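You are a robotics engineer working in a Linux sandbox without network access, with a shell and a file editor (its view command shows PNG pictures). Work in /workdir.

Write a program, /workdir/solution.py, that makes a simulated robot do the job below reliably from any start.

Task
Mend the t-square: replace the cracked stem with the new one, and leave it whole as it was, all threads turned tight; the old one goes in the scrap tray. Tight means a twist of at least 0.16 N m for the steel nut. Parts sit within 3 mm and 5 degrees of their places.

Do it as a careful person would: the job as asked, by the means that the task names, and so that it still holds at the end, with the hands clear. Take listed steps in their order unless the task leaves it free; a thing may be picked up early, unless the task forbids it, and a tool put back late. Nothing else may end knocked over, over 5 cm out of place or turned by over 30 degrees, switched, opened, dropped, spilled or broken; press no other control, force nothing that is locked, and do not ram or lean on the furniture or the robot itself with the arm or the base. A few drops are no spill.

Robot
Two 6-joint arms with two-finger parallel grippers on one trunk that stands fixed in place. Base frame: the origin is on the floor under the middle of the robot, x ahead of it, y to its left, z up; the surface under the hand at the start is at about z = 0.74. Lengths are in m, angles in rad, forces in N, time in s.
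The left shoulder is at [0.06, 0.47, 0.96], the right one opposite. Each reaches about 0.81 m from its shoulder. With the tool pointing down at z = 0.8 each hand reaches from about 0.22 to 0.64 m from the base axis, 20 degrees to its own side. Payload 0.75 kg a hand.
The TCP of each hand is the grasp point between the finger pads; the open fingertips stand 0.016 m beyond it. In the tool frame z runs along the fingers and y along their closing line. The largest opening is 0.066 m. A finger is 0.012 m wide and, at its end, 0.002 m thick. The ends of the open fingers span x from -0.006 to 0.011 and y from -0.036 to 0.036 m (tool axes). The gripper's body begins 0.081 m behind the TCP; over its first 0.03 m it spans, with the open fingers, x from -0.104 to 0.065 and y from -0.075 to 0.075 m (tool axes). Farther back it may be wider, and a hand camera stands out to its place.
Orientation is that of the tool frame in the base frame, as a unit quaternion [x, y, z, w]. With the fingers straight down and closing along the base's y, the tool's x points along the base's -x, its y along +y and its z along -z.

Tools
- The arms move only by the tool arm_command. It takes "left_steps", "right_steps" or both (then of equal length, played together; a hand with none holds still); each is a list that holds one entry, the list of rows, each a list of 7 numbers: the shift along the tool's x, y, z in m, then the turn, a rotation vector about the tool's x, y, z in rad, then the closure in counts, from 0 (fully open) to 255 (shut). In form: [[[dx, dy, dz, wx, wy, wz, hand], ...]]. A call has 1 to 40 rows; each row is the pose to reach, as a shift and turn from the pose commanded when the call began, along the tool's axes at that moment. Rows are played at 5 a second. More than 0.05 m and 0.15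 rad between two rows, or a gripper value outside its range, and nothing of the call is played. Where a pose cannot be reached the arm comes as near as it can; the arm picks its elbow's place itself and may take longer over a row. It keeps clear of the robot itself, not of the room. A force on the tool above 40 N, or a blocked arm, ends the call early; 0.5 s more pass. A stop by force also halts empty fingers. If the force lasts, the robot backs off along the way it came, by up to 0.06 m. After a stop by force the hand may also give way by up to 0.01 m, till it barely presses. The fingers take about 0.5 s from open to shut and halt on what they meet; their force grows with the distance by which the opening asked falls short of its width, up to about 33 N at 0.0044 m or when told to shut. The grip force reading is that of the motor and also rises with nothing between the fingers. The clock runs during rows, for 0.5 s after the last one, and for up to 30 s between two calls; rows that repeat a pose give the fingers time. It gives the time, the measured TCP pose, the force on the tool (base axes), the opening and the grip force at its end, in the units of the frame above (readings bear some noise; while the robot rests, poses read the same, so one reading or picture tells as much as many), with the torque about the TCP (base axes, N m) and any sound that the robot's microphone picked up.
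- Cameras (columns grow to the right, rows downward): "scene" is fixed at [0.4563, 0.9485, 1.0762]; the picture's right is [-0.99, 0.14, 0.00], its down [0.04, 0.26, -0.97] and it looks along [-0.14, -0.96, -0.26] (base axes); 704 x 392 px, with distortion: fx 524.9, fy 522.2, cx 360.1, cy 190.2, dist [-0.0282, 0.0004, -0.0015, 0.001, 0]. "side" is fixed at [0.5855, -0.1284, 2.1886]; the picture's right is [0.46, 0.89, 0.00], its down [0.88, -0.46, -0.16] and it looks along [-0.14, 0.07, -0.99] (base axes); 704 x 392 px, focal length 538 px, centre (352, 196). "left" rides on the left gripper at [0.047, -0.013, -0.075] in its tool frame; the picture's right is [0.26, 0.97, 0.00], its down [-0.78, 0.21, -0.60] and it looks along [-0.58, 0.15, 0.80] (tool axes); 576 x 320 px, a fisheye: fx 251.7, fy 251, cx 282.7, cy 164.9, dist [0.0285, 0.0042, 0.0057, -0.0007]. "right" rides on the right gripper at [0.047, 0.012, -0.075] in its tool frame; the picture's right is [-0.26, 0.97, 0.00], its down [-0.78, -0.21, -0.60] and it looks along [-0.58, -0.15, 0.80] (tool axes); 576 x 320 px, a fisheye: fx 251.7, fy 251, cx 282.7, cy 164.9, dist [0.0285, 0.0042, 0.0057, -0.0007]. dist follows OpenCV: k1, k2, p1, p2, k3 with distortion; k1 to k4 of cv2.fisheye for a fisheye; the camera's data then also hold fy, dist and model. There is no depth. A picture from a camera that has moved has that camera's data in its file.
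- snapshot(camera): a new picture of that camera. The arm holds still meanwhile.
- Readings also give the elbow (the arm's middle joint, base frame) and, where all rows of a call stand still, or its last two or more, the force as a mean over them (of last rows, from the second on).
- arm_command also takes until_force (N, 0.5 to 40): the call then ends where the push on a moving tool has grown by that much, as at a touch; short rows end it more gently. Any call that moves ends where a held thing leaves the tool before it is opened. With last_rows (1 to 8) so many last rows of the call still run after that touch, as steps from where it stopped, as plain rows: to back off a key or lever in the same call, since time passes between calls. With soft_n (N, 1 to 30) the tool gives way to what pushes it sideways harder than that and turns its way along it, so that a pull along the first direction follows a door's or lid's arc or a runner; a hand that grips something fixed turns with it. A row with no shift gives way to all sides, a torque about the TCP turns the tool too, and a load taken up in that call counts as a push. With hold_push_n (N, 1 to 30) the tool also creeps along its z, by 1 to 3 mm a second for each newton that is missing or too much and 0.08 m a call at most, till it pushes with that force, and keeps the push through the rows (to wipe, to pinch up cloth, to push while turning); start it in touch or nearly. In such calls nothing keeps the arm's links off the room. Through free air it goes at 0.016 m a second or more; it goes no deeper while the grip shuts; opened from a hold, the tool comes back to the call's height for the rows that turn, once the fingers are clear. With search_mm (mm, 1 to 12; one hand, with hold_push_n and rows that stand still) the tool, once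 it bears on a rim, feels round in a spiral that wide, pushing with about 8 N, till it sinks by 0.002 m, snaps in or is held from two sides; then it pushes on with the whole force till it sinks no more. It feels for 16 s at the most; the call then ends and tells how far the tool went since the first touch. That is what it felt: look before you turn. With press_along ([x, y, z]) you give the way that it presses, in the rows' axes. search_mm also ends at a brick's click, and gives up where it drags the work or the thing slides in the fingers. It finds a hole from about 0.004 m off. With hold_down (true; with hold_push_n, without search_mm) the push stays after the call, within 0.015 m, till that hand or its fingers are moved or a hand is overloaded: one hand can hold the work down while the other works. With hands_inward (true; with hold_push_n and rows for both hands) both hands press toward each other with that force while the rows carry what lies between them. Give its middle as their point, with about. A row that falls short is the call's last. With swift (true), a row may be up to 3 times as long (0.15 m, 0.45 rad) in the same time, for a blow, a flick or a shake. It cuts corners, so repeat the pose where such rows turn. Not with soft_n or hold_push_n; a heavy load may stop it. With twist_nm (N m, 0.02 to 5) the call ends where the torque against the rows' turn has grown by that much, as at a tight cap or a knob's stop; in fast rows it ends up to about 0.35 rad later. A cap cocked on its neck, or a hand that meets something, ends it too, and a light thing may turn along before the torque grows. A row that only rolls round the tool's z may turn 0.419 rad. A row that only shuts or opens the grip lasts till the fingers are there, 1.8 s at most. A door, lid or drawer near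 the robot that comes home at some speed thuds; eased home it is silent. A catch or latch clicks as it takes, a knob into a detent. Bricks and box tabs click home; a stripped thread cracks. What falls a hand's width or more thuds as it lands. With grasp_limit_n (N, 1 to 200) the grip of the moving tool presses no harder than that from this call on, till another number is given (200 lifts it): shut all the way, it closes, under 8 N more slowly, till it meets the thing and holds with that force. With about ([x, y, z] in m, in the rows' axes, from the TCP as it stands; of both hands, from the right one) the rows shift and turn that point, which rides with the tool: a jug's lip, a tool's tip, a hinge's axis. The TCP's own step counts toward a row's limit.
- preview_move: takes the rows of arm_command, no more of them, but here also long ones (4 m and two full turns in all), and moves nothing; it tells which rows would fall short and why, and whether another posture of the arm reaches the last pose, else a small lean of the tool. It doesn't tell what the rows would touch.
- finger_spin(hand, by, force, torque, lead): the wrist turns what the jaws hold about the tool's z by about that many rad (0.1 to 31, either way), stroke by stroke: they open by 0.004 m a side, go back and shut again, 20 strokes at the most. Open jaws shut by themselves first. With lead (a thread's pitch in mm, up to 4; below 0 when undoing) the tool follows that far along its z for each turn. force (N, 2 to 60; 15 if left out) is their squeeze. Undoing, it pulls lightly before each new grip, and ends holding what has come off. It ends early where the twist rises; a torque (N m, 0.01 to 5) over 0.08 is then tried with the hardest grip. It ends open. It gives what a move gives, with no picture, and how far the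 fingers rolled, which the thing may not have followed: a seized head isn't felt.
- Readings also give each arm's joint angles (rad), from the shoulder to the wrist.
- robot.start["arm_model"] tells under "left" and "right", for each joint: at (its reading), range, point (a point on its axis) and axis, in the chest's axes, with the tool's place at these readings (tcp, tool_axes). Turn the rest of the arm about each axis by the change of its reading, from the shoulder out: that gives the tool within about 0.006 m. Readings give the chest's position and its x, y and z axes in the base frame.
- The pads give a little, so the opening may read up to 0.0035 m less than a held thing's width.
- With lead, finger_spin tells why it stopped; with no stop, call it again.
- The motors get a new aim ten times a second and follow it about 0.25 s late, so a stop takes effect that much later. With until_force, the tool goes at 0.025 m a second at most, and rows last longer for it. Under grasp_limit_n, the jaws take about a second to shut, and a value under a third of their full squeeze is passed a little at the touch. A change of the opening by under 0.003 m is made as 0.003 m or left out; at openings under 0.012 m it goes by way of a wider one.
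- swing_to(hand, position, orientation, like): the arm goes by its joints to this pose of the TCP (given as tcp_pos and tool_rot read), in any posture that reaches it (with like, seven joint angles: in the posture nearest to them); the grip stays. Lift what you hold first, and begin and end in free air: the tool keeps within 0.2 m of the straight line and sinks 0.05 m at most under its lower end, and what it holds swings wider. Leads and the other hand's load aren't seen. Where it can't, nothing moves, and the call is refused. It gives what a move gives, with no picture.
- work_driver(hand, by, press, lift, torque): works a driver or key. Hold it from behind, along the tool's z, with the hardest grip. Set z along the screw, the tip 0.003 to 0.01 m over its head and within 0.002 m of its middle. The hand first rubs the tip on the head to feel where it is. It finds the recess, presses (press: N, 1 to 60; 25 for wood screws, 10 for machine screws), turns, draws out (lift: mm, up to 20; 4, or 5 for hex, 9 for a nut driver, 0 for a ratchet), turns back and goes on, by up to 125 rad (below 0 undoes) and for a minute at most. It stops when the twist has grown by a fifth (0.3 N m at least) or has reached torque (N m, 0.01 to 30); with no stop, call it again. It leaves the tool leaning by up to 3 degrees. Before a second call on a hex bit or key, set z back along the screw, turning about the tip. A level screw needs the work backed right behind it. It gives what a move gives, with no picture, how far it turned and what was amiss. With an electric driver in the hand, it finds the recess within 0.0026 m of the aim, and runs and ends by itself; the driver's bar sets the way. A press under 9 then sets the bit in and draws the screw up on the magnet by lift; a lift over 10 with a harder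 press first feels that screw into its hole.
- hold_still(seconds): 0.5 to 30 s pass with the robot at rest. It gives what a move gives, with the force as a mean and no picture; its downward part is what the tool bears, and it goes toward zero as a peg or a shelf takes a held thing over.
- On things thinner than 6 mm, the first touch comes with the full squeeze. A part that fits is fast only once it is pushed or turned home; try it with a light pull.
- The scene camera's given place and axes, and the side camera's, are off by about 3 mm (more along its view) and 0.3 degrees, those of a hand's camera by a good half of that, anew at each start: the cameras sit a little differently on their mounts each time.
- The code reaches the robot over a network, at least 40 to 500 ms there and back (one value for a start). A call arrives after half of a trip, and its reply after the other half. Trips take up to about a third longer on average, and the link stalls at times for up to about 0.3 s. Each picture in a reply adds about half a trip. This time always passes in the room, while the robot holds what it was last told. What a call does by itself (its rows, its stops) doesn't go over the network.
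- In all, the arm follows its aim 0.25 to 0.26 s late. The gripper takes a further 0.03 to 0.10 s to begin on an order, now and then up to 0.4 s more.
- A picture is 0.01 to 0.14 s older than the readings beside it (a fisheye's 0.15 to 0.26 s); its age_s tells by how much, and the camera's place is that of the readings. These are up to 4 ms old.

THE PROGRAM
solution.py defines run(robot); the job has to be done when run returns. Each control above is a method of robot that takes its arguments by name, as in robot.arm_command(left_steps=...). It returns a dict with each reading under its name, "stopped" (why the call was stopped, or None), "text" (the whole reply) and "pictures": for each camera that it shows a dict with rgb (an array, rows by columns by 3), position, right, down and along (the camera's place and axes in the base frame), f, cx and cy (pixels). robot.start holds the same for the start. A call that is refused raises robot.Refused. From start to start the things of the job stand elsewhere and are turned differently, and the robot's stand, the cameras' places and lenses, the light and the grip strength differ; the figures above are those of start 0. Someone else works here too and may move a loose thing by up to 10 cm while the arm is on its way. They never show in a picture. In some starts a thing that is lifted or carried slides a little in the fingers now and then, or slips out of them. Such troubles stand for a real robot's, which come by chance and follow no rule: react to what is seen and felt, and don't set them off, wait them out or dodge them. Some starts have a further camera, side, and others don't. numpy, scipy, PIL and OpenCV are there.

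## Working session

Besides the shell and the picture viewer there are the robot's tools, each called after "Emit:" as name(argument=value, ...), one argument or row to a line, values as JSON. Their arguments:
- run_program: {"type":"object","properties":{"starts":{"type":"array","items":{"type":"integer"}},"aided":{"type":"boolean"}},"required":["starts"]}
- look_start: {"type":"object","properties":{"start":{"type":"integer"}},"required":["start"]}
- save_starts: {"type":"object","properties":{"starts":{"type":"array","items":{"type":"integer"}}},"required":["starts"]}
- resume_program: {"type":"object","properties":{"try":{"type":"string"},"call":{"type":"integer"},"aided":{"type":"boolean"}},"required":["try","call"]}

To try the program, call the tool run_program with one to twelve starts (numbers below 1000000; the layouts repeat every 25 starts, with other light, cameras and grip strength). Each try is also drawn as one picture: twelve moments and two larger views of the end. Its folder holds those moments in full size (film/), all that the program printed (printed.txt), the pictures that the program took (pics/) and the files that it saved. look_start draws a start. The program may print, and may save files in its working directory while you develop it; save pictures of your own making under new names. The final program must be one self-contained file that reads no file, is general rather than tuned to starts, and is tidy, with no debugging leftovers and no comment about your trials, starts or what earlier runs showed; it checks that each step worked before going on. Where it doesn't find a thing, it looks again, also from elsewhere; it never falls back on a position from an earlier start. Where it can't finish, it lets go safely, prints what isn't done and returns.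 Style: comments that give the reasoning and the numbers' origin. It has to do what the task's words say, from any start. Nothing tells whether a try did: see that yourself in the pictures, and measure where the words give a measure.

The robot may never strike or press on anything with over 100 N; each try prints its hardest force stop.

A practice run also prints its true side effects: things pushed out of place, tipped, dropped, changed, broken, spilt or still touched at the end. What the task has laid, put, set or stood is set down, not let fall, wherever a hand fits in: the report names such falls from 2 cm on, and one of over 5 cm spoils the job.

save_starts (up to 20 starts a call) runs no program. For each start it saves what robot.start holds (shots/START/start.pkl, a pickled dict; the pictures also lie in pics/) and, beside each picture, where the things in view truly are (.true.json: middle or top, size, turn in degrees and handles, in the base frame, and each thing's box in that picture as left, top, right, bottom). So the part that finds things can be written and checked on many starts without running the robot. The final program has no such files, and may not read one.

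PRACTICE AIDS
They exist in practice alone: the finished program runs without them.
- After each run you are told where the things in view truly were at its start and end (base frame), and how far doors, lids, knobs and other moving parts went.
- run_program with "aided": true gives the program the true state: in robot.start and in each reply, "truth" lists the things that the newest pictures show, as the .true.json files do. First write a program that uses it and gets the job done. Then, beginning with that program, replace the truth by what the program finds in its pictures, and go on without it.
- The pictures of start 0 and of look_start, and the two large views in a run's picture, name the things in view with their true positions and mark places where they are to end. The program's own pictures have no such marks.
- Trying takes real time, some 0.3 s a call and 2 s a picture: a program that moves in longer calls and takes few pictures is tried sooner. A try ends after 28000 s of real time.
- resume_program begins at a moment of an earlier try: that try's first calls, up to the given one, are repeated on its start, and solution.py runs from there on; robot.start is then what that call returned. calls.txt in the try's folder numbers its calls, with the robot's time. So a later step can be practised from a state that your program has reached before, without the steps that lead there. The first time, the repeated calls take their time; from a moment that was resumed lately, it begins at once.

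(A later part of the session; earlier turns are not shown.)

```bash
cd /workdir && cat parts/40_* parts/50_*
```

```text
# ---------------------------------------------------------------- the arms

class Setback(Exception):
    """A step did not go as it should; the text says how. It is looked at anew and tried again."""


MOVING = [0, 1, 3, 4, 5, 6]  # the third of the seven joints read is fixed
BIG, WRIST = slice(0, 3), slice(3, 6)
MIDDLING = np.array([0.0, 0.5, 1.4, 0.0, 1.25, 0.0])  # a posture at half reach, hand down
OPENING = 0.066
STROKE = 5.8  # the last joint has a range of 6.1 rad


def downward(yaw):
    """Fingers straight down, the side away from the camera (the tool's -x) facing `yaw`."""
    return turn(UP * yaw) @ np.diag([-1.0, 1.0, -1.0])


def heading(T):
    return np.arctan2(-T[1, 0], -T[0, 0])


def raised(T, height):
    return pose(UP * height) @ T


class Chain:
    """The arm's kinematics, from the axes that the robot gives at the start."""

    def __init__(self, model, chest):
        self.zero = np.array(model["at"])[MOVING]
        self.low, self.high = np.array(model["range"])[MOVING].T
        self.low[4] = 0.25  # a straight wrist would have to whirl round to follow a line
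        self.points = np.array(model["point"])[MOVING] + chest
        self.axes = unit(np.array(model["axis"])[MOVING])
        self.tool = pose(np.array(model["tcp"]) + chest,
                         Rotation.from_matrix(np.array(model["tool_axes"]).T).as_matrix())
        self.shoulder = self.points[1]
        self.roll_sense = float(np.sign(self.axes[5] @ self.tool[:3, 2]))

    def forward(self, q, jacobian=False):
        T, lines = np.eye(4), []
        for point, axis, R in zip(self.points, self.axes, turn(self.axes * (q - self.zero)[:, None])):
            lines.append((apply(T, point), T[:3, :3] @ axis))
            T = T @ about(point, R)
        T = T @ self.tool
        if not jacobian:
            return T
        points, axes = np.array(lines).transpose(1, 0, 2)
        return T, np.c_[np.cross(axes, T[:3, 3] - points), axes].T

    def solve(self, target, q):
        """Joint angles for a pose, near q; None if the arm does not get there."""
        q = np.array(q, float)
        for _ in range(40):
            T, J = self.forward(q, True)
            miss = gap(T, target)
            if np.abs(miss).max() < 1e-6:
                return q
            step = np.linalg.solve(J.T @ J + 1e-7 * np.eye(6), J.T @ miss)
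            q += step * min(1, 0.4 / np.abs(step).max())
            q[2] = max(q[2], self.low[2] + 0.02)  # the elbow stays up
        return None

    def allows(self, q, margin=0.04):
        return q is not None and (q > self.low + margin).all() and (q < self.high - margin).all()


def gap(a, b):
    """Shift and turn, in base axes, from pose a to pose b."""
    return np.r_[b[:3, 3] - a[:3, 3], turn_of(b[:3, :3] @ a[:3, :3].T)]


def shifted(T, step):
    step = np.r_[step, np.zeros(6)][:6]
    return pose(T[:3, 3] + step[:3], turn(step[3:]) @ T[:3, :3])


class Arm:
    """One arm, commanded in true poses of its TCP.

    Three things stand between a command and the fingertips. The joints hang below their command
    by a `sag`. Friction lets the big ones trail it by a further `play`, against the way they go;
    the light wrist joints only scatter by about 3 mrad. Both are learnt from every free move and
    added to the commands. And each joint reads off by an `offset` of up to some degrees, which is
    kept up to date from the hand camera's pictures.
    """

    SCATTER = 3e-3

    def __init__(self, robot, side):
        self.robot, self.side = robot, side
        self.chain = Chain(robot.start["arm_model"][side], np.array(robot.start["chest position"]))
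        self.offset = np.zeros(6)
        # For each joint a small Kalman filter over sag and play, begun with typical values in mrad.
        self.lag = np.c_[np.zeros(6), [2.5, 11, 6, 0, 0, 0]] * 1e-3
        self.lag_covariance = np.array([np.diag([10, play]) ** 2 for play in (1.5, 4, 3, 0, 0, 0)]) * 1e-6
        self.closure = 0.0
        self.take(robot.start)
        self.command = self.q.copy()
        self.mount = None  # the tool's pose in its camera's axes

    @property
    def sag(self):
        return self.lag[:, 0]

    def take(self, reply):
        """Notes a reply's readings. The TCP reads finer than the joints, so it refines them."""
        self.reply, side = reply, self.side
        q = np.array(reply[side + "_joint angles"])[MOVING]
        T, J = self.chain.forward(q, True)
        self.read = pose(reply[side + "_tcp_pos"], T[:3, :3])
        J = J[:3]
        self.q = q + J.T @ np.linalg.solve(J @ J.T + 0.02 * np.eye(3), self.read[:3, 3] - T[:3, 3])
        self.rest = self.read[:3, 3] - self.chain.forward(self.q)[:3, 3]
        self.opening = reply[side + "_gripper_width"]

    def bearing(self, T):
        out = T[:2, 3] - self.chain.shoulder[:2]
        return np.arctan2(out[1], out[0])

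    def true_pose(self, q):
        """Where the TCP truly is at these readings, and the Jacobian there."""
        T, J = self.chain.forward(q + self.offset, True)
        return shifted(T, self.rest), J

    @property
    def tool(self):
        return self.true_pose(self.q)[0]

    @property
    def aim(self):
        """The joints' angles without the wrist's scatter."""
        return np.r_[self.q[BIG], (self.command - self.sag)[WRIST]]

    def joints_at(self, T):
        """Joint angles for a true pose, the wrist within half a turn; None if out of reach."""
        chain, q = self.chain, MIDDLING.copy()
        q[0] = chain.zero[0] + wrap(self.bearing(T) - self.bearing(chain.tool)) * chain.axes[0, 2]
        q[5] = yaw_of(inverse(chain.forward(q)) @ T) * chain.roll_sense
        q = chain.solve(shifted(T, -self.rest), q)
        if q is not None:
            q -= self.offset
            q[5] = wrap(q[5])
        return q if chain.allows(q) else None

    def reaches(self, T, spare=0.0):
        """Whether the TCP gets to T, and by `spare` farther out."""
        out = turn(UP * self.bearing(T))[:, 0]
        return all(self.joints_at(shifted(T, out * way)) is not None for way in {spare, 0.0})

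    def line(self, q, goal, speed):
        """Joint angles, one for each row, along a straight line from q to the joints `goal`."""
        a, b = self.chain.forward(q), self.chain.forward(goal)
        # The wrist cannot pass its stop, so the turn about the vertical follows the joints.
        axes = self.chain.axes
        spin = (goal[0] - q[0]) * np.sign(axes[0, 2]) + (goal[5] - q[5]) * np.sign(axes[5, 2])
        spin += wrap(yaw_of(b @ inverse(a)) - spin)
        rest = turn_of(turn(-UP * spin) @ b[:3, :3] @ a[:3, :3].T)
        count = int(np.ceil(max(np.linalg.norm(b[:3, 3] - a[:3, 3]) / (0.2 * speed),
                                (abs(spin) + np.linalg.norm(rest)) / 0.11, 1)))
        path = []
        for share in np.arange(1, count + 1) / count:
            T = pose(a[:3, 3] + share * (b[:3, 3] - a[:3, 3]),
                     turn(UP * spin * share) @ turn(rest * share) @ a[:3, :3])
            q = self.chain.solve(T, q)
            if not self.chain.allows(q, 0.0):
                raise Setback(f"the {self.side} arm cannot follow a way that it needs")
            path.append(q)
        return path

    def play_rows(self, rows, **options):
        """False if a stop that was asked for ended the rows; any other stop is a setback."""
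        self.take(self.robot.arm_command(**{self.side + "_steps": [rows]}, **options))
        self.closure, stopped = rows[-1][6], self.reply["stopped"]
        if not stopped and "out of reach" not in self.reply["text"]:
            return True
        # The robot has changed the command by itself; the sag has to be learnt anew.
        self.command = self.q + self.sag
        self.lag_covariance[:, 0, 0] += 0.01**2
        if not options:
            raise Setback(f"the {self.side} arm did not get there ({stopped or 'out of reach'})")
        return False

    def send(self, commands):
        """Plays joint commands as rows."""
        while commands:
            origin = inverse(self.chain.forward(self.command))
            steps = [step_of(origin @ self.chain.forward(c)) for c in commands[:40]]
            # Rows turn from the call's first pose, so a call ends before half a turn is reached.
            count = min([k for k, step in enumerate(steps) if np.linalg.norm(step[3:]) > 2.8] + [len(steps)])
            self.play_rows([[*map(float, step), self.closure] for step in steps[:count]])
            self.command, commands = commands[count - 1].copy(), commands[count:]

    def follow(self, path, free=True):
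        """Moves the joints along a path, each pushed through its play; `free` if nothing is touched."""
        commands, start, last, way = [self.command], self.aim, self.aim, np.zeros(6)
        for q in path:
            moving = np.abs(q - last) > 4e-4
            way, last = np.where(moving, np.sign(q - last), way), np.where(moving, q, last)
            # The whole play would overshoot half of the time; a little less only falls short.
            commands.append(np.where(moving, q + self.sag + 0.9 * way * self.lag[:, 1], commands[-1]))
        self.send(commands[1:] + commands[-1:])
        travel = np.abs(last - start)
        for joint, (lag, P) in enumerate(zip(self.lag, self.lag_covariance)):
            big = joint < 3
            # Both change with the posture: by about 1.5 and 0.2 % of the joints' travel.
            change = np.array([0.015, 0.002]) * travel[BIG].max() if big else np.array([0.004 * travel.max(), 0])
            P += np.diag(change**2 + [1e-3**2, 0])
            if free and (way[joint] or not big):
                H = np.array([1, way[joint]])
                gain = P @ H / (H @ P @ H + self.SCATTER**2)
                lag += gain * (self.command[joint] - self.q[joint] - H @ lag)
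                lag[1] = np.clip(lag[1], 0, 0.025)
                P -= np.outer(gain, H @ P)

    def go(self, *poses, speed=0.15, free=True):
        """Straight lines through true poses."""
        path, q = [], self.aim
        for T in poses:
            goal = self.joints_at(T)
            if goal is None:
                raise Setback(f"the {self.side} arm cannot reach {np.round(T[:3, 3], 3)}")
            path += self.line(q, goal, speed)
            q = goal
        self.follow(path, free)

    def rise(self, height, speed):
        """Straight up from where the hand is; this works with the wrist wound to its end, too."""
        goal = self.chain.solve(raised(self.chain.forward(self.aim), height), self.aim)
        if goal is None:
            raise Setback(f"the {self.side} arm cannot rise from where it is")
        self.follow(self.line(self.aim, goal, speed))

    def miss(self, T, point):
        """How far the aim is from putting a point of the tool where T has it, and the Jacobian."""
        aimed, J = self.true_pose(self.aim)
        J[:3] += np.cross(J[3:].T, aimed[:3, :3] @ point).T
        return gap(aimed @ pose(point), T @ pose(point)), J

    def settle(self, T, height=1.5 * MM, lean=0.8 * DEG, point=(0, 0, 0)):
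        """Brings a point of the tool where T has it: to within `height`, and exactly across."""
        for tries in range(8):
            miss, J = self.miss(T, point)
            ease = 1 + tries / 7
            # The big joints stick and jump by millimetres, so as few of them are moved as will do.
            for joints, axes in (([3, 4, 5], [0, 1, 5]), ([1, 3, 4, 5], [0, 1, 2, 5]), (range(6), range(6))):
                step = np.zeros(6)
                step[joints] = np.linalg.solve(J[np.ix_(axes, joints)], miss[axes])
                rest = miss - J @ step
                if abs(rest[2]) < ease * height and np.linalg.norm(rest[3:5]) < ease * lean:
                    break
            if not step[BIG].any() and np.abs(step).max() < ease * 2e-3:
                return
            count = int(np.abs(step).max() / 0.03) + 1
            self.follow([self.aim + step * (k + 1) / count for k in range(count)])

    def feel_down(self, T, point, depth, stir=0.0):
        """Lowers a point of the tool through where T has it, and `depth` farther.

        Only the shoulder lowers, so the point runs on a known arc however that joint sticks,
        and the wrist is set for the arc to pass through the place. With `stir`, the wrist then
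        circles that wide around it.
        """
        miss, J = self.miss(T, point)
        joints, axes = [1, 3, 4, 5], [0, 1, 2, 5]
        solve = np.zeros((6, 4))
        solve[joints] = np.linalg.inv(J[np.ix_(axes, joints)])
        start, contact = self.aim, self.aim + solve @ miss[axes]
        last = max(contact[1] - depth / J[2, 1], start[1] + 1e-3)
        path = []
        for k, shoulder in enumerate(np.linspace(start[1], last, 24 if stir else 8)):
            radius, phase = stir * min(1, (k + 1) / 14), k * np.pi / 3.5
            path.append(contact + solve @ [radius * np.cos(phase), radius * np.sin(phase), 0,
                                           radius / 0.1 * np.sin(0.4 * phase)])
            path[-1][1] = shoulder
        path.append(np.r_[contact[0], last, contact[2:]])
        self.follow(path, free=False)

    def roll(self, angle, rate=0.4, **options):
        """Turns the last joint alone: by `angle` about the tool's z, `rate` rad a row."""
        count = max(1, int(np.ceil(abs(angle) / rate)))
        rows = [[0, 0, 0, 0, 0, float(angle * k / count), self.closure] for k in range(1, count + 1)]
        if not self.play_rows(rows, **options):
            return False
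        self.command[5] += angle * self.chain.roll_sense
        self.lag_covariance[WRIST, 0, 0] += (0.004 * wrap(angle)) ** 2
        return True

    def wind(self, to):
        """Rolls the tool to an angle, counted about its z from the middle of the wrist's range."""
        if abs(to - self.rolled) > 0.05:
            self.roll(to - self.rolled)

    @property
    def upright(self):
        return self.tool[2, 2] < -np.cos(4 * DEG)

    @property
    def rolled(self):
        return self.q[5] * self.chain.roll_sense

    def jaws(self, opening, press=0.0):
        """Opens or shuts the fingers to a width, the arm standing still.

        The big joints are first commanded to where they are, or the hand would press on what it
        takes, spring back from what it lets go, and creep while the wrist turns. Afterwards the
        command sinks by `press`; the soft joints make about 1 N of each mm.
        """
        easy = np.r_[(self.q + self.sag)[BIG], self.command[WRIST]]
        last = easy - np.linalg.solve(self.chain.forward(easy, True)[1], np.r_[UP * press, 0, 0, 0])
        origin = inverse(self.chain.forward(self.command))
        closure = float(np.clip(255 * (1 - opening / OPENING), 0, 255))
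        self.play_rows([[*map(float, step_of(origin @ self.chain.forward(q))), hand]
                        for q, hand in ((easy, self.closure), (easy, closure), (last, closure))])
        self.command = last


# ---------------------------------------------------------------- what is where

MAT = 0.74


class Thing:
    """Something that stands on the mat; its x, y and yaw are part of the map."""

    def __init__(self, name, shape, index):
        self.name, self.shape, self.span = name, shape, slice(index, index + 3)
        self.known = False


class Map:
    """A Kalman filter over both arms' joint offsets and the things' places.

    A picture shows only how a thing lies to the camera. But things lie level at known heights,
    which gives the hand's true lean and height, and the arm's travel between pictures sorts
    out the rest.
    """

    def __init__(self, arms):
        self.arms = arms
        self.spans = {arm: slice(6 * k, 6 * k + 6) for k, arm in enumerate(arms)}
        self.state = np.zeros(6 * len(arms))
        self.covariance = np.zeros((len(self.state),) * 2)
        self.last = {arm: arm.read for arm in arms}
        for arm in arms:
            self.doubt(arm, 5 * MM, 3.5 * DEG, MIDDLING)  # "some millimetres and mostly 2 to 6 degrees"

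    def add(self, name, shape):
        thing = Thing(name, shape, len(self.state))
        self.state = np.r_[self.state, 0, 0, 0]
        self.covariance = np.pad(self.covariance, (0, 3))
        return thing

    def pose(self, thing):
        x, y, yaw = self.state[thing.span]
        return flat_pose(x, y, MAT, yaw)

    def move(self, thing, T):
        self.state[thing.span] = T[0, 3], T[1, 3], yaw_of(T)

    def loosen(self, thing, shift, angle):
        self.covariance[thing.span, thing.span] += np.diag([shift, shift, angle]) ** 2

    def doubt(self, arm, shift, angle, q):
        """Lets the arm's offsets be off by as much more as moves its tool that far in posture q."""
        J = arm.true_pose(q)[1]
        back = np.linalg.solve(J.T @ J + 1e-3 * np.eye(6), J.T)
        self.covariance[self.spans[arm], self.spans[arm]] += back @ spread(shift, angle) @ back.T

    def drift(self, arm):
        """Sag and backlash change with posture: by about 2 % of the way, and with the wrist's turn."""
        moved = gap(self.last[arm], arm.read)
        way, turned = np.linalg.norm(moved[:3]), np.linalg.norm(moved[3:])
        self.last[arm] = arm.read
        self.doubt(arm, min(0.25 * MM + 0.02 * way + 0.6 * MM * turned, 4 * MM),
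                   min(0.1 * DEG + 3 * DEG * way + 0.2 * DEG * turned, 1.0 * DEG), arm.q)

    def expect(self, arm, thing):
        """The thing's pose in camera axes, how the state moves it, and its covariance."""
        (tool, J), T = arm.true_pose(arm.q), self.pose(thing)
        camera = arm.mount @ inverse(tool)
        H = np.zeros((6, len(self.state)))
        H[:, self.spans[arm]] = -carry_over(camera @ pose(tool[:3, 3])) @ J
        H[:, thing.span] = carry_over(camera @ pose(T[:3, 3]))[:, [0, 1, 5]]
        return camera @ T, H, H @ self.covariance @ H.T

    def sighted(self, arm, thing, T):
        """Sets a thing's place anew, known to 8 mm and 3 degrees along the camera's line of sight."""
        self.move(thing, T)
        self.covariance[thing.span, :] = self.covariance[:, thing.span] = 0
        self.loosen(thing, 0.3, 1.0)
        seen, H, _ = self.expect(arm, thing)
        own = inverse(seen @ pose(thing.shape.points.mean(0)))
        x, y, z = own[:3, 3]
        H = np.array([[1, 0, -x / z, 0, 0, 0], [0, 1, -y / z, 0, 0, 0], [0, 0, 0, 0, 0, 1]]) @ carry_over(own) @ H
        shared = H @ self.covariance
        self.covariance -= shared.T @ np.linalg.solve(shared @ H.T + np.diag([8 * MM, 8 * MM, 3 * DEG]) ** 2, shared)

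    def correct(self, arm, thing, found):
        expected, H, prior = self.expect(arm, thing)
        step = step_of(found.T @ inverse(expected))
        if step @ np.linalg.solve(prior, step) > 8**2:  # it has moved, or a picture has misled the map
            self.loosen(thing, 15 * MM, 2 * DEG)
            self.doubt(arm, 3 * MM, 1.5 * DEG, arm.q)
            _, H, prior = self.expect(arm, thing)
            note("SURPRISE", thing.name)  # DEV
        gain = self.covariance @ H.T @ np.linalg.inv(prior)
        self.state = self.state + gain @ step
        self.covariance = self.covariance - gain @ (prior - found.covariance) @ gain.T
        self.covariance = (self.covariance + self.covariance.T) / 2
        for each in self.arms:
            each.offset = self.state[self.spans[each]].copy()
```

```bash
cd /workdir && cat parts/60_*
```

```text
# ---------------------------------------------------------------- the parts, and looking at them

class Part:
    """A part of the t-square. `place` is its pose on its holder: a Thing, an Arm or the mat (None)."""

    def __init__(self, name, shape, width, holder, place, home=None):
        self.name, self.shape, self.width = name, shape, width
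        self.holder, self.place = holder, place
        self.home = place if home is None else home  # its pose on the jig in the whole t-square
        self.sure = True  # its place is so well known that it helps to find its holder
        self.on_studs = home is None
        self.lost = False
        self.flat = True  # it is known to lie level
        self.undone = 0.0  # of a nut: how far it has been turned up its thread

    @property
    def known(self):
        return not self.lost and (not isinstance(self.holder, Thing) or self.holder.known)


# How a fallen part may lie, level and tilted, in steps that a fit's leeway spans.
ATTITUDES = {
    STEM: ([np.eye(3)], []),
    STRIP: ([np.eye(3)], turn(np.array([(0, 30, 0), (0, -30, 0), (0, 60, 0), (0, -60, 0), (0, 90, 0),
                                        (20, 0, 0), (-20, 0, 0)]) * DEG)),
    NUT: (turn([(0, 0, 0), (np.pi, 0, 0)]),
          [turn(turn(UP * a) @ (tilt * DEG, 0, 0)) for tilt, count in ((35, 6), (72, 9), (108, 9), (145, 6))
           for a in np.arange(count) * 2 * np.pi / count]),
}


def leeway(shift, angle, point=(0, 0, 0)):
    """Covariance of a pose in its own axes, from mm and degrees about one of its points."""
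    A = carry_over(pose(point))
    return A @ spread(np.array(shift) * MM, np.array(angle) * DEG) @ A.T


class Bench:
    """What is known of the work, and the hand cameras that keep it up to date."""

    # Shares of the expected edges that show. A third or so lines up with something by chance,
    # and the wider the search, the more; shade and glare hide up to half of them.
    GONE, FOUND, SURE = 0.33, 0.5, 0.62

    CELL = 3 * MM  # of the chart, which covers all that the left hand reaches
    CHART = np.stack(np.meshgrid(np.arange(0.2, 0.7, CELL), np.arange(-0.2, 0.65, CELL), [MAT], indexing="ij"), -1)[:, :, 0]

    def __init__(self, robot):
        self.robot = robot
        self.bare = np.zeros(self.CHART.shape[:2], bool)
        self.left, self.right = Arm(robot, "left"), Arm(robot, "right")
        self.map = Map([self.left, self.right])
        self.jig = self.map.add("setting jig", JIG)
        self.tray = self.map.add("scrap tray", TRAY)
        self.board = self.map.add("spare stem board", BOARD)
        self.things = [self.jig, self.tray, self.board]
        self.old = Part("cracked stem", STEM, STEM_WIDTH, self.jig, pose(UP * STEM_SEAT))
        self.new = Part("new stem", STEM, STEM_WIDTH, self.board, pose(UP * BOARD_SEAT), self.old.home)
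        self.strip = Part("clamp strip", STRIP, STRIP_WIDTH, self.jig, pose(UP * STRIP_SEAT))
        self.nuts = [Part(name, NUT, NUT_WIDTH, self.jig, pose((0, y, NUT_SEAT)))
                     for name, y in (("first nut", -STUD_Y), ("second nut", STUD_Y))]
        self.parts = [self.old, self.new, self.strip] + self.nuts

    def where(self, item):
        if item is None:
            return pose()
        if isinstance(item, Arm):
            return item.tool
        if isinstance(item, Part):
            return self.where(item.holder) @ item.place
        return self.map.pose(item)

    def hand_to(self, part, holder):
        """The part stays where it is, but moves with another holder from now on."""
        part.place = inverse(self.where(holder)) @ self.where(part)
        part.holder, part.sure, part.on_studs = holder, False, False

    def lose(self, part):
        self.hand_to(part, None)
        part.lost, part.flat = True, False
        return Setback(f"the {part.name} is not where it was")

    def regain(self, item):
        """Notes that something has been found again; a part may turn out to be on its studs still."""
        if item in self.things:
            item.known = True
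            return
        item.lost = False
        seen = inverse(self.where(self.jig)) @ self.where(item)
        askew = abs(yaw_of(seen)) > 4 * DEG and item not in self.nuts
        if np.linalg.norm((seen - item.home)[:2, 3]) < 4 * MM and seen[2, 3] < STUD_TOP and not askew:
            item.holder, item.on_studs, item.flat = self.jig, True, True
            item.place = pose(np.r_[item.home[:2, 3], max(seen[2, 3], item.home[2, 3])])

    def held_by(self, arm):
        return [part for part in self.parts if part.holder is arm]

    def height_at(self, points, without=()):
        """How high over the mat things stand at these places, and whether tray or board is there."""
        eye = np.r_[points[:, :2].mean(0), MAT + 100]
        rays = unit(np.c_[points[:, :2], np.full(len(points), MAT)] - eye)
        height, taken = np.zeros(len(points)), np.zeros(len(points), bool)
        for item in self.things + self.parts:
            if item.known and item not in [*without, *self.held_by(self.left), *self.held_by(self.right)]:
                depth = item.shape.hit(pose(-eye) @ self.where(item), rays)[0]
                height = np.maximum(height, 100 + depth * rays[:, 2])
                taken |= np.isfinite(depth) & (item in (self.tray, self.board))
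        return height, taken

    # ---- pictures

    def snap(self, arm):
        view = View(self.robot.snapshot(camera=arm.side)["pictures"][arm.side])
        self.map.drift(arm)
        if arm.mount is None:
            # The camera sits some mm off its given place; the fingers' outline shows how.
            arm.mount = inverse(view.pose) @ arm.read
            found = fit(lambda T: finger_edges(view, T, arm.opening), arm.mount, spread(2 * MM, 0.12 * DEG))
            note("mount", found.support, inverse(found.T)[:3, 3] * 1e3)  # DEV
            if found.support > self.FOUND:
                arm.mount = found.T
        view.arm, view.hidden = arm, finger_mask(view, arm.mount, arm.opening)
        return view

    @staticmethod
    def camera(view):
        """From base axes to those of a picture's camera."""
        return view.arm.mount @ inverse(view.arm.tool)

    def scenery(self, view, without):
        """Shapes and poses, in camera axes, of all else that lies about."""
        return [(item.shape, self.camera(view) @ self.where(item))
                for item in self.things + self.parts if item not in without and item.known]

    def match(self, view, shape, T, covariance, without):
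        """Fits a shape among the others; pose and covariance are in camera axes."""
        others = self.scenery(view, without)
        how = fit if shape in (NUT, STRIP) else fit_long
        return how(lambda T: visible_edges(view, shape, T, others, view.hidden), T, covariance)

    def loaded(self, thing):
        """A thing's shape together with the parts on it, and those parts."""
        riders = [part for part in self.parts if part.holder is thing and part.sure]
        return Group([(thing.shape, pose())] + [(part.shape, part.place) for part in riders]), riders

    def measure(self, view, thing):
        shape, riders = self.loaded(thing)
        T, _, covariance = self.map.expect(view.arm, thing)
        return self.match(view, shape, T, covariance, [thing] + riders)

    def look(self, view, thing):
        """Corrects the map by a picture of a thing. False if it has gone; a poor view tells nothing."""
        found = near = self.measure(view, thing)
        if near.expected >= 50 and near.support <= self.FOUND:
            covariance = self.map.covariance.copy()
            self.map.loosen(thing, 8 * MM, 2 * DEG)
            self.map.doubt(view.arm, 2 * MM, 1 * DEG, view.arm.q)
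            found = self.measure(view, thing)
            if found.support <= self.SURE:
                found, self.map.covariance = near, covariance
        b = inverse(self.where(thing)) @ view.arm.tool  # DEV
        if found.support > self.FOUND and found.count >= 25:
            self.map.correct(view.arm, thing, found)
        a = inverse(self.where(thing)) @ view.arm.tool  # DEV
        note("look", thing.name, "%.2f e%.2f %d/%d" % (found.support, found.endwise, found.count, found.expected), "WIDE" * (found is not near), gap(b, a)[:3] * 1e3, gap(b, a)[3:] / DEG, "off", view.arm.offset / DEG); keep(view, thing.name, found)  # DEV
        return found.expected < 50 or found.support > self.GONE

    def see(self, view, part, covariance, widen=(3,)):
        """Corrects a part's place by a picture; `covariance` is its leeway in its own axes.

        True if the part shows, False if it is not there, None if the view is too dark to tell.
        """
        T = self.camera(view) @ self.where(part)
        covariance = carry_over(T) @ covariance @ carry_over(T).T
        found = self.match(view, part.shape, T, covariance, [part])
        for scale in widen:
            if found.support < 0.7:
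                # A wider search has more chances to fit by luck, so it has to be clearly better.
                wider = self.match(view, part.shape, T, scale**2 * covariance, [part])
                if wider.share > max(found.share + 0.1, self.FOUND):
                    found = wider
        d = step_of(inverse(T) @ found.T); note("see", part.name, "%.2f %.2f %.2f e%.2f %d" % (found.support, found.share, found.missing, found.endwise, found.count), d[:3] * 1e3, d[3:] / DEG); keep(view, part.name, found)  # DEV
        if found.support > self.FOUND:
            part.place = part.place @ inverse(T) @ found.T
            return True
        return False if found.missing > self.GONE else None

    def chart(self, view):
        """Notes where a picture shows the bare mat: there is table, and nothing stands on it."""
        pixels = view.project(apply(self.camera(view), self.CHART))
        clear = view.inside(pixels) & (view.sample(view.hidden, pixels) == 0)
        self.bare |= clear & (colours_at(view, pixels, clear)[..., 0] > 0.6)

    def candidates(self, view, shape, tops, count):
        """Likely poses of a shape's top at some heights over the mat, the likeliest first."""
        pixels = np.stack(np.meshgrid(np.arange(view.width), np.arange(view.height)), -1).reshape(-1, 2)
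        view.blocked = view.hidden.copy()
        for part in self.held_by(view.arm):
            depth = part.shape.hit(view.arm.mount @ part.place, view.rays(pixels))[0]
            view.blocked += np.isfinite(depth).reshape(view.hidden.shape)
        found = [entry for top in tops for entry in likely_poses(view, self.camera(view), shape, MAT + top, count)]
        return [T for _, T in sorted(found, key=lambda entry: -entry[0])]

    def spot_thing(self, view, thing, final):
        """Searches a whole picture for a thing and puts it on the map, for good if `final`."""
        best = (0, None, None)
        for T in self.candidates(view, self.loaded(thing)[0], [0.02], 4):
            self.map.sighted(view.arm, thing, T)
            found = self.measure(view, thing)
            note("spot", thing.name, T[:2, 3], "%.0f" % (yaw_of(T) / DEG), "%.2f %.2f %d %d" % (found.support, found.endwise, found.count, found.evidence))  # DEV
            if found.count >= 60 and found.support > self.FOUND and not (final and min(found.support, found.endwise + 0.15) < self.SURE):
                best = max(best, (found.evidence, found, T), key=lambda entry: entry[0])
        score, found, T = best
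        if score:
            self.map.sighted(view.arm, thing, T)
            if final:
                self.map.correct(view.arm, thing, found)
            keep(view, thing.name, found)  # DEV
        return score > 0

    def spot_part(self, view, part):
        """Searches a whole picture for a part that may lie anywhere, and any way up."""
        shape, top = part.shape, part.shape.points[:, 2].max()
        if shape is not STEM:
            # The strip's round ends look just like a nut, so edges that are accounted for are left out.
            edges = visible_edges(view, Group(self.scenery(view, [part])), pose())
            for pixel, along in zip(edges.pixels, edges.along):
                cv2.polylines(view.hidden, [np.rint([pixel - 3 * along, pixel + 3 * along]).astype(np.int32)], False, 1, 2)
        twins = [apply(self.where(other), shape.middle) for other in self.parts if other.shape is shape and other.known]
        places = []
        # It may lie on anything from the mat to the studs' tops.
        for T in self.candidates(view, shape, top + np.linspace(2 * MM, STUD_TOP, 5), 10):
            T = raised(T, -top)
            gaps = self.gaps(part, T)
            if (gaps.min() < 8 * MM and gaps.max() > top - 8 * MM
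                    and all(np.linalg.norm(twin - apply(T, shape.middle)) > 0.015 for twin in twins)):
                places.append(T)
                if len(places) == (8 if shape is STEM else 14):
                    break
        level, tilted = ATTITUDES[shape]
        fits = [self.fit_fallen(view, part, T @ about(shape.middle, R), 2 if np.ptp(self.gaps(part, T)) < top + 4 * MM else 7)
                for T in places for R in level]
        if not any(found.believed and found.share > 0.85 for found in fits):
            # Tilted, its outline still fits the level one in part.
            evidence = np.reshape([found.evidence for found in fits], (-1, len(level))).max(1)
            fits += [self.fit_fallen(view, part, places[k] @ about(shape.middle, R), 10)
                     for k in np.argsort(-evidence)[:3] for R in tilted]
        best = max((found for found in fits if found.believed), key=lambda found: found.evidence, default=None)
        for f in sorted(fits, key=lambda f: -f.evidence)[:4]: note("spot", part.name, f.text)  # DEV
        self.fits = fits  # DEV
        if best:
            keep(view, part.name, best)  # DEV
            T = inverse(self.camera(view)) @ best.T
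            # The strip looks the same from both ends; it will have turned the lesser way.
            T = T @ flat_pose(0, 0, 0, np.pi * (part is self.strip and T[:3, 0] @ part.place[:3, 0] < 0))
            # Lying nearly level on something, it lies level.
            lean = np.cross(T[:3, 2], UP * np.sign(T[2, 2]))
            flat = T @ about(shape.middle, turn(lean @ T[:3, :3]))
            drop = np.percentile(self.gaps(part, flat), 6)
            part.flat = np.linalg.norm(lean) < 6 * DEG and abs(drop) < 4 * MM
            part.place = raised(flat, -drop) if part.flat else T
        return best is not None

    def fit_fallen(self, view, part, T, tilt):
        """Fits a part near a pose, with a leeway of `tilt` degrees, and tells if it can be believed."""
        shape, guess = part.shape, self.camera(view) @ T
        loose = leeway(4, (tilt, tilt / 3, 3), shape.middle) if shape is STEM else leeway(2, (tilt, tilt, 3), shape.middle)
        # The search has given the line of sight much better than the distance along it.
        A, sight = carry_over(guess), np.r_[unit(apply(guess, shape.middle)), 0, 0, 0] * 5 * MM
        found = self.match(view, shape, guess, A @ loose @ A.T + np.outer(sight, sight), [part])
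        gaps = self.gaps(part, inverse(self.camera(view)) @ found.T)
        # It has to rest on something without being sunk in it, but for a stud through a hole.
        found.believed = (found.share > self.SURE and found.weakest > self.FOUND
                          and found.count >= {NUT: 25, STRIP: 45, STEM: 100}[shape]
                          and gaps.min() < 7 * MM and np.percentile(gaps, 8) > -6 * MM
                          and (shape is STEM or self.colourless(view, shape, found.T)))
        T = found.at = inverse(self.camera(view)) @ found.T; found.text = "%s yaw %.0f tilt %.0f %.2f %.2f w%.2f n%d ev%.0f gap %.0f %.0f %s %s" % (np.round(apply(inverse(self.where(self.jig)) @ T, shape.middle) * 1e3), yaw_of(T) / DEG, tilt_of(T) / DEG, found.support, found.share, found.weakest, found.count, found.evidence, gaps.min() * 1e3, np.percentile(gaps, 8) * 1e3, self.colourless(view, shape, found.T), "BELIEVED" * int(found.believed))  # DEV
        return found

    @staticmethod
    def colourless(view, shape, T):
        """Whether a shape's top looks like steel: grey in the light, a little warmer in the shade."""
        rim = shape.points[(shape.owner == 0) & (shape.points[:, 2] == shape.prisms[0].high)]
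        top = view.sample(view.log, view.project(apply(T, rim * [0.65, 0.75, 1]))[None])[0]
        return np.linalg.norm(np.median(hues(top), 0) - [0.08, 0.12]) < 0.19

    def gaps(self, part, T):
        """How far the points of a part at T would be over what lies beneath them."""
        skin = apply(T, part.shape.skin)
        return skin[:, 2] - MAT - self.height_at(skin, [part])[0]
```

```bash
cd /workdir && cat parts/70_*
```

```text
# ---------------------------------------------------------------- finding, taking and setting down

def pinch(point, facing, lean, depth):
    """The tool with its pads at a point and its tips `depth` beyond, leaning back from `facing`."""
    axes = turn(UP * facing) @ turn((0, -lean, 0)) @ downward(0)
    return pose(point, axes) @ pose((-3 * MM, 0, depth - TIP))  # the tip's middle is 3 mm off the TCP


class Hands(Bench):
    """The moves that every step is made of."""

    CLEAR = 0.09  # with the TCP this high over the mat, the fingertips pass over everything
    ROOM = 0.015  # the jaws open this much wider than a part
    SPARE = 0.008  # reach kept in hand for what a closer look may change

    def travel(self, arm, T):
        """To a pose by way of the clear height."""
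        now, level = arm.tool, max(MAT + self.CLEAR, T[2, 3])
        if np.linalg.norm(now[:2, 3] - T[:2, 3]) < 0.008 and abs(wrap(heading(now) - heading(T))) < 0.2:
            return arm.go(T, speed=0.06)
        ways = [raised(now, min(level, MAT + self.CLEAR) - now[2, 3])] if now[2, 3] < MAT + self.CLEAR - 0.005 else []
        arm.go(*ways, raised(T, level - T[2, 3]), T)

    def check(self, arm, *things):
        """Takes a picture and makes sure by it that things are where they were."""
        view = self.snap(arm)
        for thing in things:
            if thing is self.tray:  # its thin walls look alike, so it is never taken as well known
                self.map.loosen(thing, 5 * MM, 1.5 * DEG)
            if not self.look(view, thing):
                thing.known = False
                raise Setback(f"the {thing.name} is not where it was")
        return view

    # ---- searching

    def look_out(self, points, height):
        """Takes the nearer hand to see some points from a height over them; None if it cannot."""
        point = np.mean(points, 0)
        arm, other = (self.left, self.right) if point[1] > -0.1 else (self.right, self.left)
        bearing = arm.bearing(pose(point))
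        # A held stem would swing far, so with one the hand keeps its heading.
        carrying = any(part.shape is STEM for part in self.held_by(arm))
        R = arm.tool[:3, :3] if carrying else downward(bearing / 2)
        # The camera is 75 mm over the TCP and 47 mm behind it. Its view begins straight below it
        # and is free of the fingers from about 8 to 25 degrees ahead of that.
        behind = unit(R[:, 0] * [1, 1, 0])
        middle, near = np.tan(np.array([20, 8]) * DEG) * (height + 0.075) - 0.047
        upright = pose(UP * height + behind * max(middle, near + ((points - point) @ behind).max()), R)
        # What lies too far out is seen with the hand leaning back.
        for lean in np.arange(0, 41, 5) * DEG:
            T = pose(point, turn(-lean * turn(UP * bearing)[:, 1])) @ upright
            T[0, 3] = max(T[0, 3], 0.24)  # clear of the trunk
            if arm.reaches(T, 0.015):
                if np.linalg.norm((T - other.tool)[:2, 3]) < 0.25 and not self.held_by(other):
                    self.stand_by(other)
                self.travel(arm, T)
                if not self.held_by(arm) and arm.closure:
                    arm.jaws(OPENING)
                return self.snap(arm)
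        return None

    def stand_by(self, arm):
        """Takes a hand out of the other's way, to its own side."""
        self.travel(arm, pose((0.34, np.sign(arm.chain.shoulder[1]) * 0.3, MAT + 0.2), downward(0)))

    def find(self, item, near=None):
        """Searches for a lost thing or part: around a point first, then all over the table."""
        thing = item in self.things
        outline = lambda: apply(self.where(item), item.shape.points)
        near = outline().mean(0)[:2] if near is None else np.array(near)
        # A nut has to be some 25 pixels wide to be told from other things.
        height = 0.22 if thing or item.shape is STEM else 0.1
        around = [near + 0.08 * np.array([np.cos(a), np.sin(a)]) for a in np.arange(6) * np.pi / 3]
        table = [np.array([x, y]) for x in np.arange(0.34, 0.7, 1.2 * height) for y in np.arange(-0.45, 0.46, 0.15)]
        for point in [near] + around + sorted(table, key=lambda p: np.linalg.norm(p - near)):
            # What one picture shows has to show again in a second, aimed straight at it.
            for final in (False, True):
                view = self.look_out(outline(), 0.85 * height) if final else self.look_out([[*point, MAT + 0.02]], height)
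                if view is None:
                    break
                if not thing:
                    self.look(view, self.jig)
                if not (self.spot_thing(view, item, final) if thing else self.spot_part(view, item)):
                    break
            else:
                return self.regain(item)
        raise Setback(f"the {item.name} is nowhere to be seen")

    # ---- taking

    @staticmethod
    def holds(arm, part):
        # The pads give, so the opening reads up to 3.5 mm less than the width.
        return -3.5 * MM < arm.opening - part.width < 1.5 * MM

    def see_lying(self, view, part):
        """Where a part lies. On the bare mat, less is known of the camera's own height and lean."""
        shift, angle = (3, 2) if not part.flat else ((2, 2, 0.5), (0.3, 0.3, 2)) if part.holder else ((2, 2, 1.2), (0.5, 0.5, 2))
        if self.see(view, part, leeway(shift, angle, part.shape.points.mean(0))) is False:
            raise self.lose(part)

    def see_held(self, view, part):
        """Where a held part is in the fingers: it can slide and swivel between the pads."""
        A = carry_over(inverse(part.place) @ pose(UP * 0.012))
        free = spread(np.array([1.5, 0.5, 1.5]) * MM, np.array([1, 3, 0.7]) * DEG)
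        if not self.holds(view.arm, part) or self.see(view, part, A @ free @ A.T, (3, 8)) is False:
            raise Setback(f"the {part.name} has slipped in the fingers")

    def gripping(self, part, grip):
        """The tool's pose for a grip (in the part's axes), kept off what lies beside the part."""
        T = self.where(part) @ grip
        # A finger's blade widens from its tip: by 0.43 outward, 0.2 toward the camera and 0.36 away.
        blades = apply(T, [(x * MM, side * (part.width / 2 + y * MM),
                            TIP + (0.7 - max(0, (y - 11) / 0.43, (x - 9) / 0.2, (-3 - x) / 0.36)) * MM)
                           for x in range(-15, 16, 3) for y in range(3, 28, 4) for side in (1, -1)])
        return raised(T, max(0, (MAT + self.height_at(blades, [part])[0] - blades[:, 2]).max() + 0.3 * MM))

    def choose(self, arm, part, grips):
        """The first of some grips that the arm reaches and that leaves the fingers room."""
        for grip in grips:
            T = self.gripping(part, grip)
            if (T[2, 3] - (self.where(part) @ grip)[2, 3] < 4.5 * MM
                    and all(arm.reaches(raised(T, up), self.SPARE / 2) for up in (0, 0.05))):
                return grip
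        return None

    def shut_on(self, arm, part, press=0.0):
        arm.jaws(0, press)
        if not self.holds(arm, part):
            if arm.opening < part.width / 2 and not isinstance(part.holder, Arm):
                raise self.lose(part)
            raise Setback(f"the fingers did not get hold of the {part.name}")

    def take_over(self, arm, part, grip):
        """Notes that the part is in the hand. The pads have drawn it to their middle and in line."""
        self.hand_to(part, arm)
        part.place = nudge(step_of(part.place @ grip) * [1, 0, 1, 1, 1, 0]) @ inverse(grip)

    def take(self, arm, part, grips):
        """Picks a part up by one of some grips, and lifts it straight till it is above the studs."""
        if part.holder is not arm:
            grip = self.choose(arm, part, grips)
            if grip is None:
                self.lose(part)  # it may only have been seen wrongly
                raise Setback(f"the {arm.side} hand cannot get at the {part.name}")
            self.travel(arm, raised(self.gripping(part, grip), 0.035))
            arm.jaws(part.width + self.ROOM)
            for _ in range(2):  # once from above, once with the fingers around it
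                self.see_lying(self.check(arm, part.holder or self.jig), part)
                part.sure = False
                if arm.tool[2, 3] > self.gripping(part, grip)[2, 3] + 0.01:
                    arm.go(self.gripping(part, grip), speed=0.04)
            arm.settle(self.gripping(part, grip))
            rep(arm, "at " + part.name, self.where(part))  # DEV
            self.shut_on(arm, part)
            self.take_over(arm, part, grip)
        self.lift(arm, part)

    def lift(self, arm, part):
        rise = MAT + STUD_TOP + 0.012 - self.where(part)[2, 3]
        if rise > 0.003:
            arm.rise(rise, speed=0.04)
        self.see_held(self.check(arm, self.jig) if arm is self.left else self.snap(arm), part)

    # ---- setting down

    def level(self, part, position):
        """A level pose at a position, turned as the part is now."""
        return flat_pose(*position, yaw_of(self.where(part)))

    def free_place(self, arm, part):
        """The nearest pose at which the held part can lie flat, with room for the fingers around it."""
        height, taken = (a.reshape(self.bare.shape) for a in self.height_at(self.CHART.reshape(-1, 3)))
        unknown = ~self.bare & (height < MM)
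        distance = lambda to: self.CELL * cv2.distanceTransform((~to).astype(np.uint8), cv2.DIST_L2, 3)
        home, spots = self.where(self.jig) @ part.home, []
        # On the jig's plate a part stays in view of the studs, which is worth a longer way.
        for base, extra in ((PLATE_TOP, 0), (0, 0.06)):
            free = ((distance(taken | (np.abs(height - base) > MM)) > 0.006) & (distance(height > base + MM) > 0.022)
                    & ((distance(unknown) > 0.012) | (base > 0)))
            cells = np.argwhere(free[::2, ::2]) * 2
            for quarter in (0, 1, -1) if part is self.strip else (0,):
                yaw = yaw_of(self.where(part)) + quarter * np.pi / 2
                rim = np.rint(apply(flat_pose(0, 0, 0, yaw), part.shape.points[::3])[:, :2] / self.CELL).astype(int)
                rows, columns = np.clip(cells[:, None] + rim, 0, np.array(free.shape) - 1).T
                for place in self.CHART[tuple(cells[free[rows, columns].all(0)].T)]:
                    spots.append((np.linalg.norm((place - home[:3, 3])[:2]) + extra + 0.01 * abs(quarter), place + UP * base, yaw))
        too_far = np.inf
        for _, place, yaw in sorted(spots, key=lambda entry: entry[0]):
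            T, out = flat_pose(*place, yaw), np.linalg.norm((place - arm.chain.shoulder)[:2])
            if out < too_far:
                if all(arm.reaches(raised(T, up) @ inverse(part.place), 2 * self.SPARE) for up in (0, 0.06)):
                    return T
                too_far = max(out, 0.55)
        raise Setback(f"there is no free place for the {part.name}")

    def set_aside(self, arm, part):
        T = self.free_place(arm, part)
        holder = self.jig if T[2, 3] > MAT + MM else None
        spot = inverse(self.where(holder)) @ T
        at = lambda gap: raised(self.where(holder) @ spot, gap) @ inverse(part.place)
        arm.go(at(self.where(part)[2, 3] - T[2, 3]))
        if holder is None:
            self.check(arm, self.tray, self.jig)
        arm.go(at(0.012), speed=0.1)
        self.see_held(self.check(arm, self.jig), part)
        for push in (1.0, 1.5, 2.0, 2.5):
            arm.go(at(-push * MM), speed=0.02, free=push == 1.0)
            if self.where(part)[2, 3] < T[2, 3] + 1.0 * MM:
                break
        rep(arm, "set down", T)  # DEV
        self.release(arm, part, holder, spot[2, 3])
        arm.rise(0.035, speed=0.08)
        self.see_lying(self.check(arm, self.jig), part)
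        part.sure = True

    def release(self, arm, part, holder, height):
        """Opens the jaws over a support, at `height` in its holder's axes."""
        arm.jaws(part.width + 0.012)
        self.hand_to(part, holder)
        part.place, part.flat = flat_pose(*part.place[:2, 3], height, yaw_of(part.place)), True

    def put_on(self, arm, part, seat):
        """Threads the held part's holes over the studs, lowers it to a height and lets go.

        A nut is first given half a turn, so that its thread holds it.
        """
        def at(height):
            T = self.where(self.jig) @ pose(np.r_[part.home[:2, 3], height])
            return (self.level(part, T[:3, 3]) if part in self.nuts else T) @ inverse(part.place)

        def sunk():
            self.see_held(self.check(arm, self.jig), part)
            S = inverse(self.where(self.jig) @ pose(np.r_[part.home[:2, 3], STUD_TOP])) @ self.where(part); note("   over studs", S[:3, 3] * 1e3, turn_of(S[:3, :3]) / DEG, arm.reply["left_force"])  # DEV
            return MAT + STUD_TOP - self.where(part)[2, 3]

        arm.go(at(STUD_TOP + 0.012))
        for tries in range(8):
            sunk()
            arm.go(at(STUD_TOP + 4.5 * MM), speed=0.03)
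            arm.settle(at(STUD_TOP + 4.5 * MM), height=2.2 * MM, point=part.place[:3, 3])
            sunk()
            arm.feel_down(at(STUD_TOP), part.place[:3, 3], 4 * MM)
            depth = sunk()
            if depth < 2 * MM:
                arm.feel_down(at(STUD_TOP - depth), part.place[:3, 3], 3.5 * MM, stir=(1.6 + 0.2 * tries) * MM)
                depth = sunk()
            if 0.8 * MM < depth < 2 * MM:
                arm.feel_down(at(STUD_TOP - depth), part.place[:3, 3], 3 * MM)
                depth = sunk()
            if depth > 2 * MM:
                break
            arm.rise(0.01, speed=0.04)
        else:
            raise Setback(f"the {part.name} did not go over the studs")
        for _ in range(6):
            height = self.where(part)[2, 3] - MAT
            if height < seat + 1.0 * MM:
                break
            arm.go(at(max(seat - 1.0 * MM, height - 8 * MM)), speed=0.025, free=False)
            rep(arm, "lowering", self.where(self.jig))  # DEV
        sunk()
        if part in self.nuts and arm.upright:
            arm.wind(min(arm.rolled + np.pi, STROKE / 2))
        self.release(arm, part, self.jig, seat)
        part.place, part.on_studs = pose(np.r_[part.home[:2, 3], seat]), True

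    def recover(self):
        """After a setback: makes sure what the hands still hold, and lifts them clear."""
        for arm in (self.left, self.right):
            for part in self.held_by(arm):
                arm.jaws(0)
                if not self.holds(arm, part):
                    self.lose(part)
            if not self.held_by(arm) and arm.closure == 255:
                arm.jaws(max(arm.opening + 0.012, 0.03))
            rise = MAT + self.CLEAR - arm.tool[2, 3]
            if rise > 0.003:
                arm.rise(rise, speed=0.05)
```

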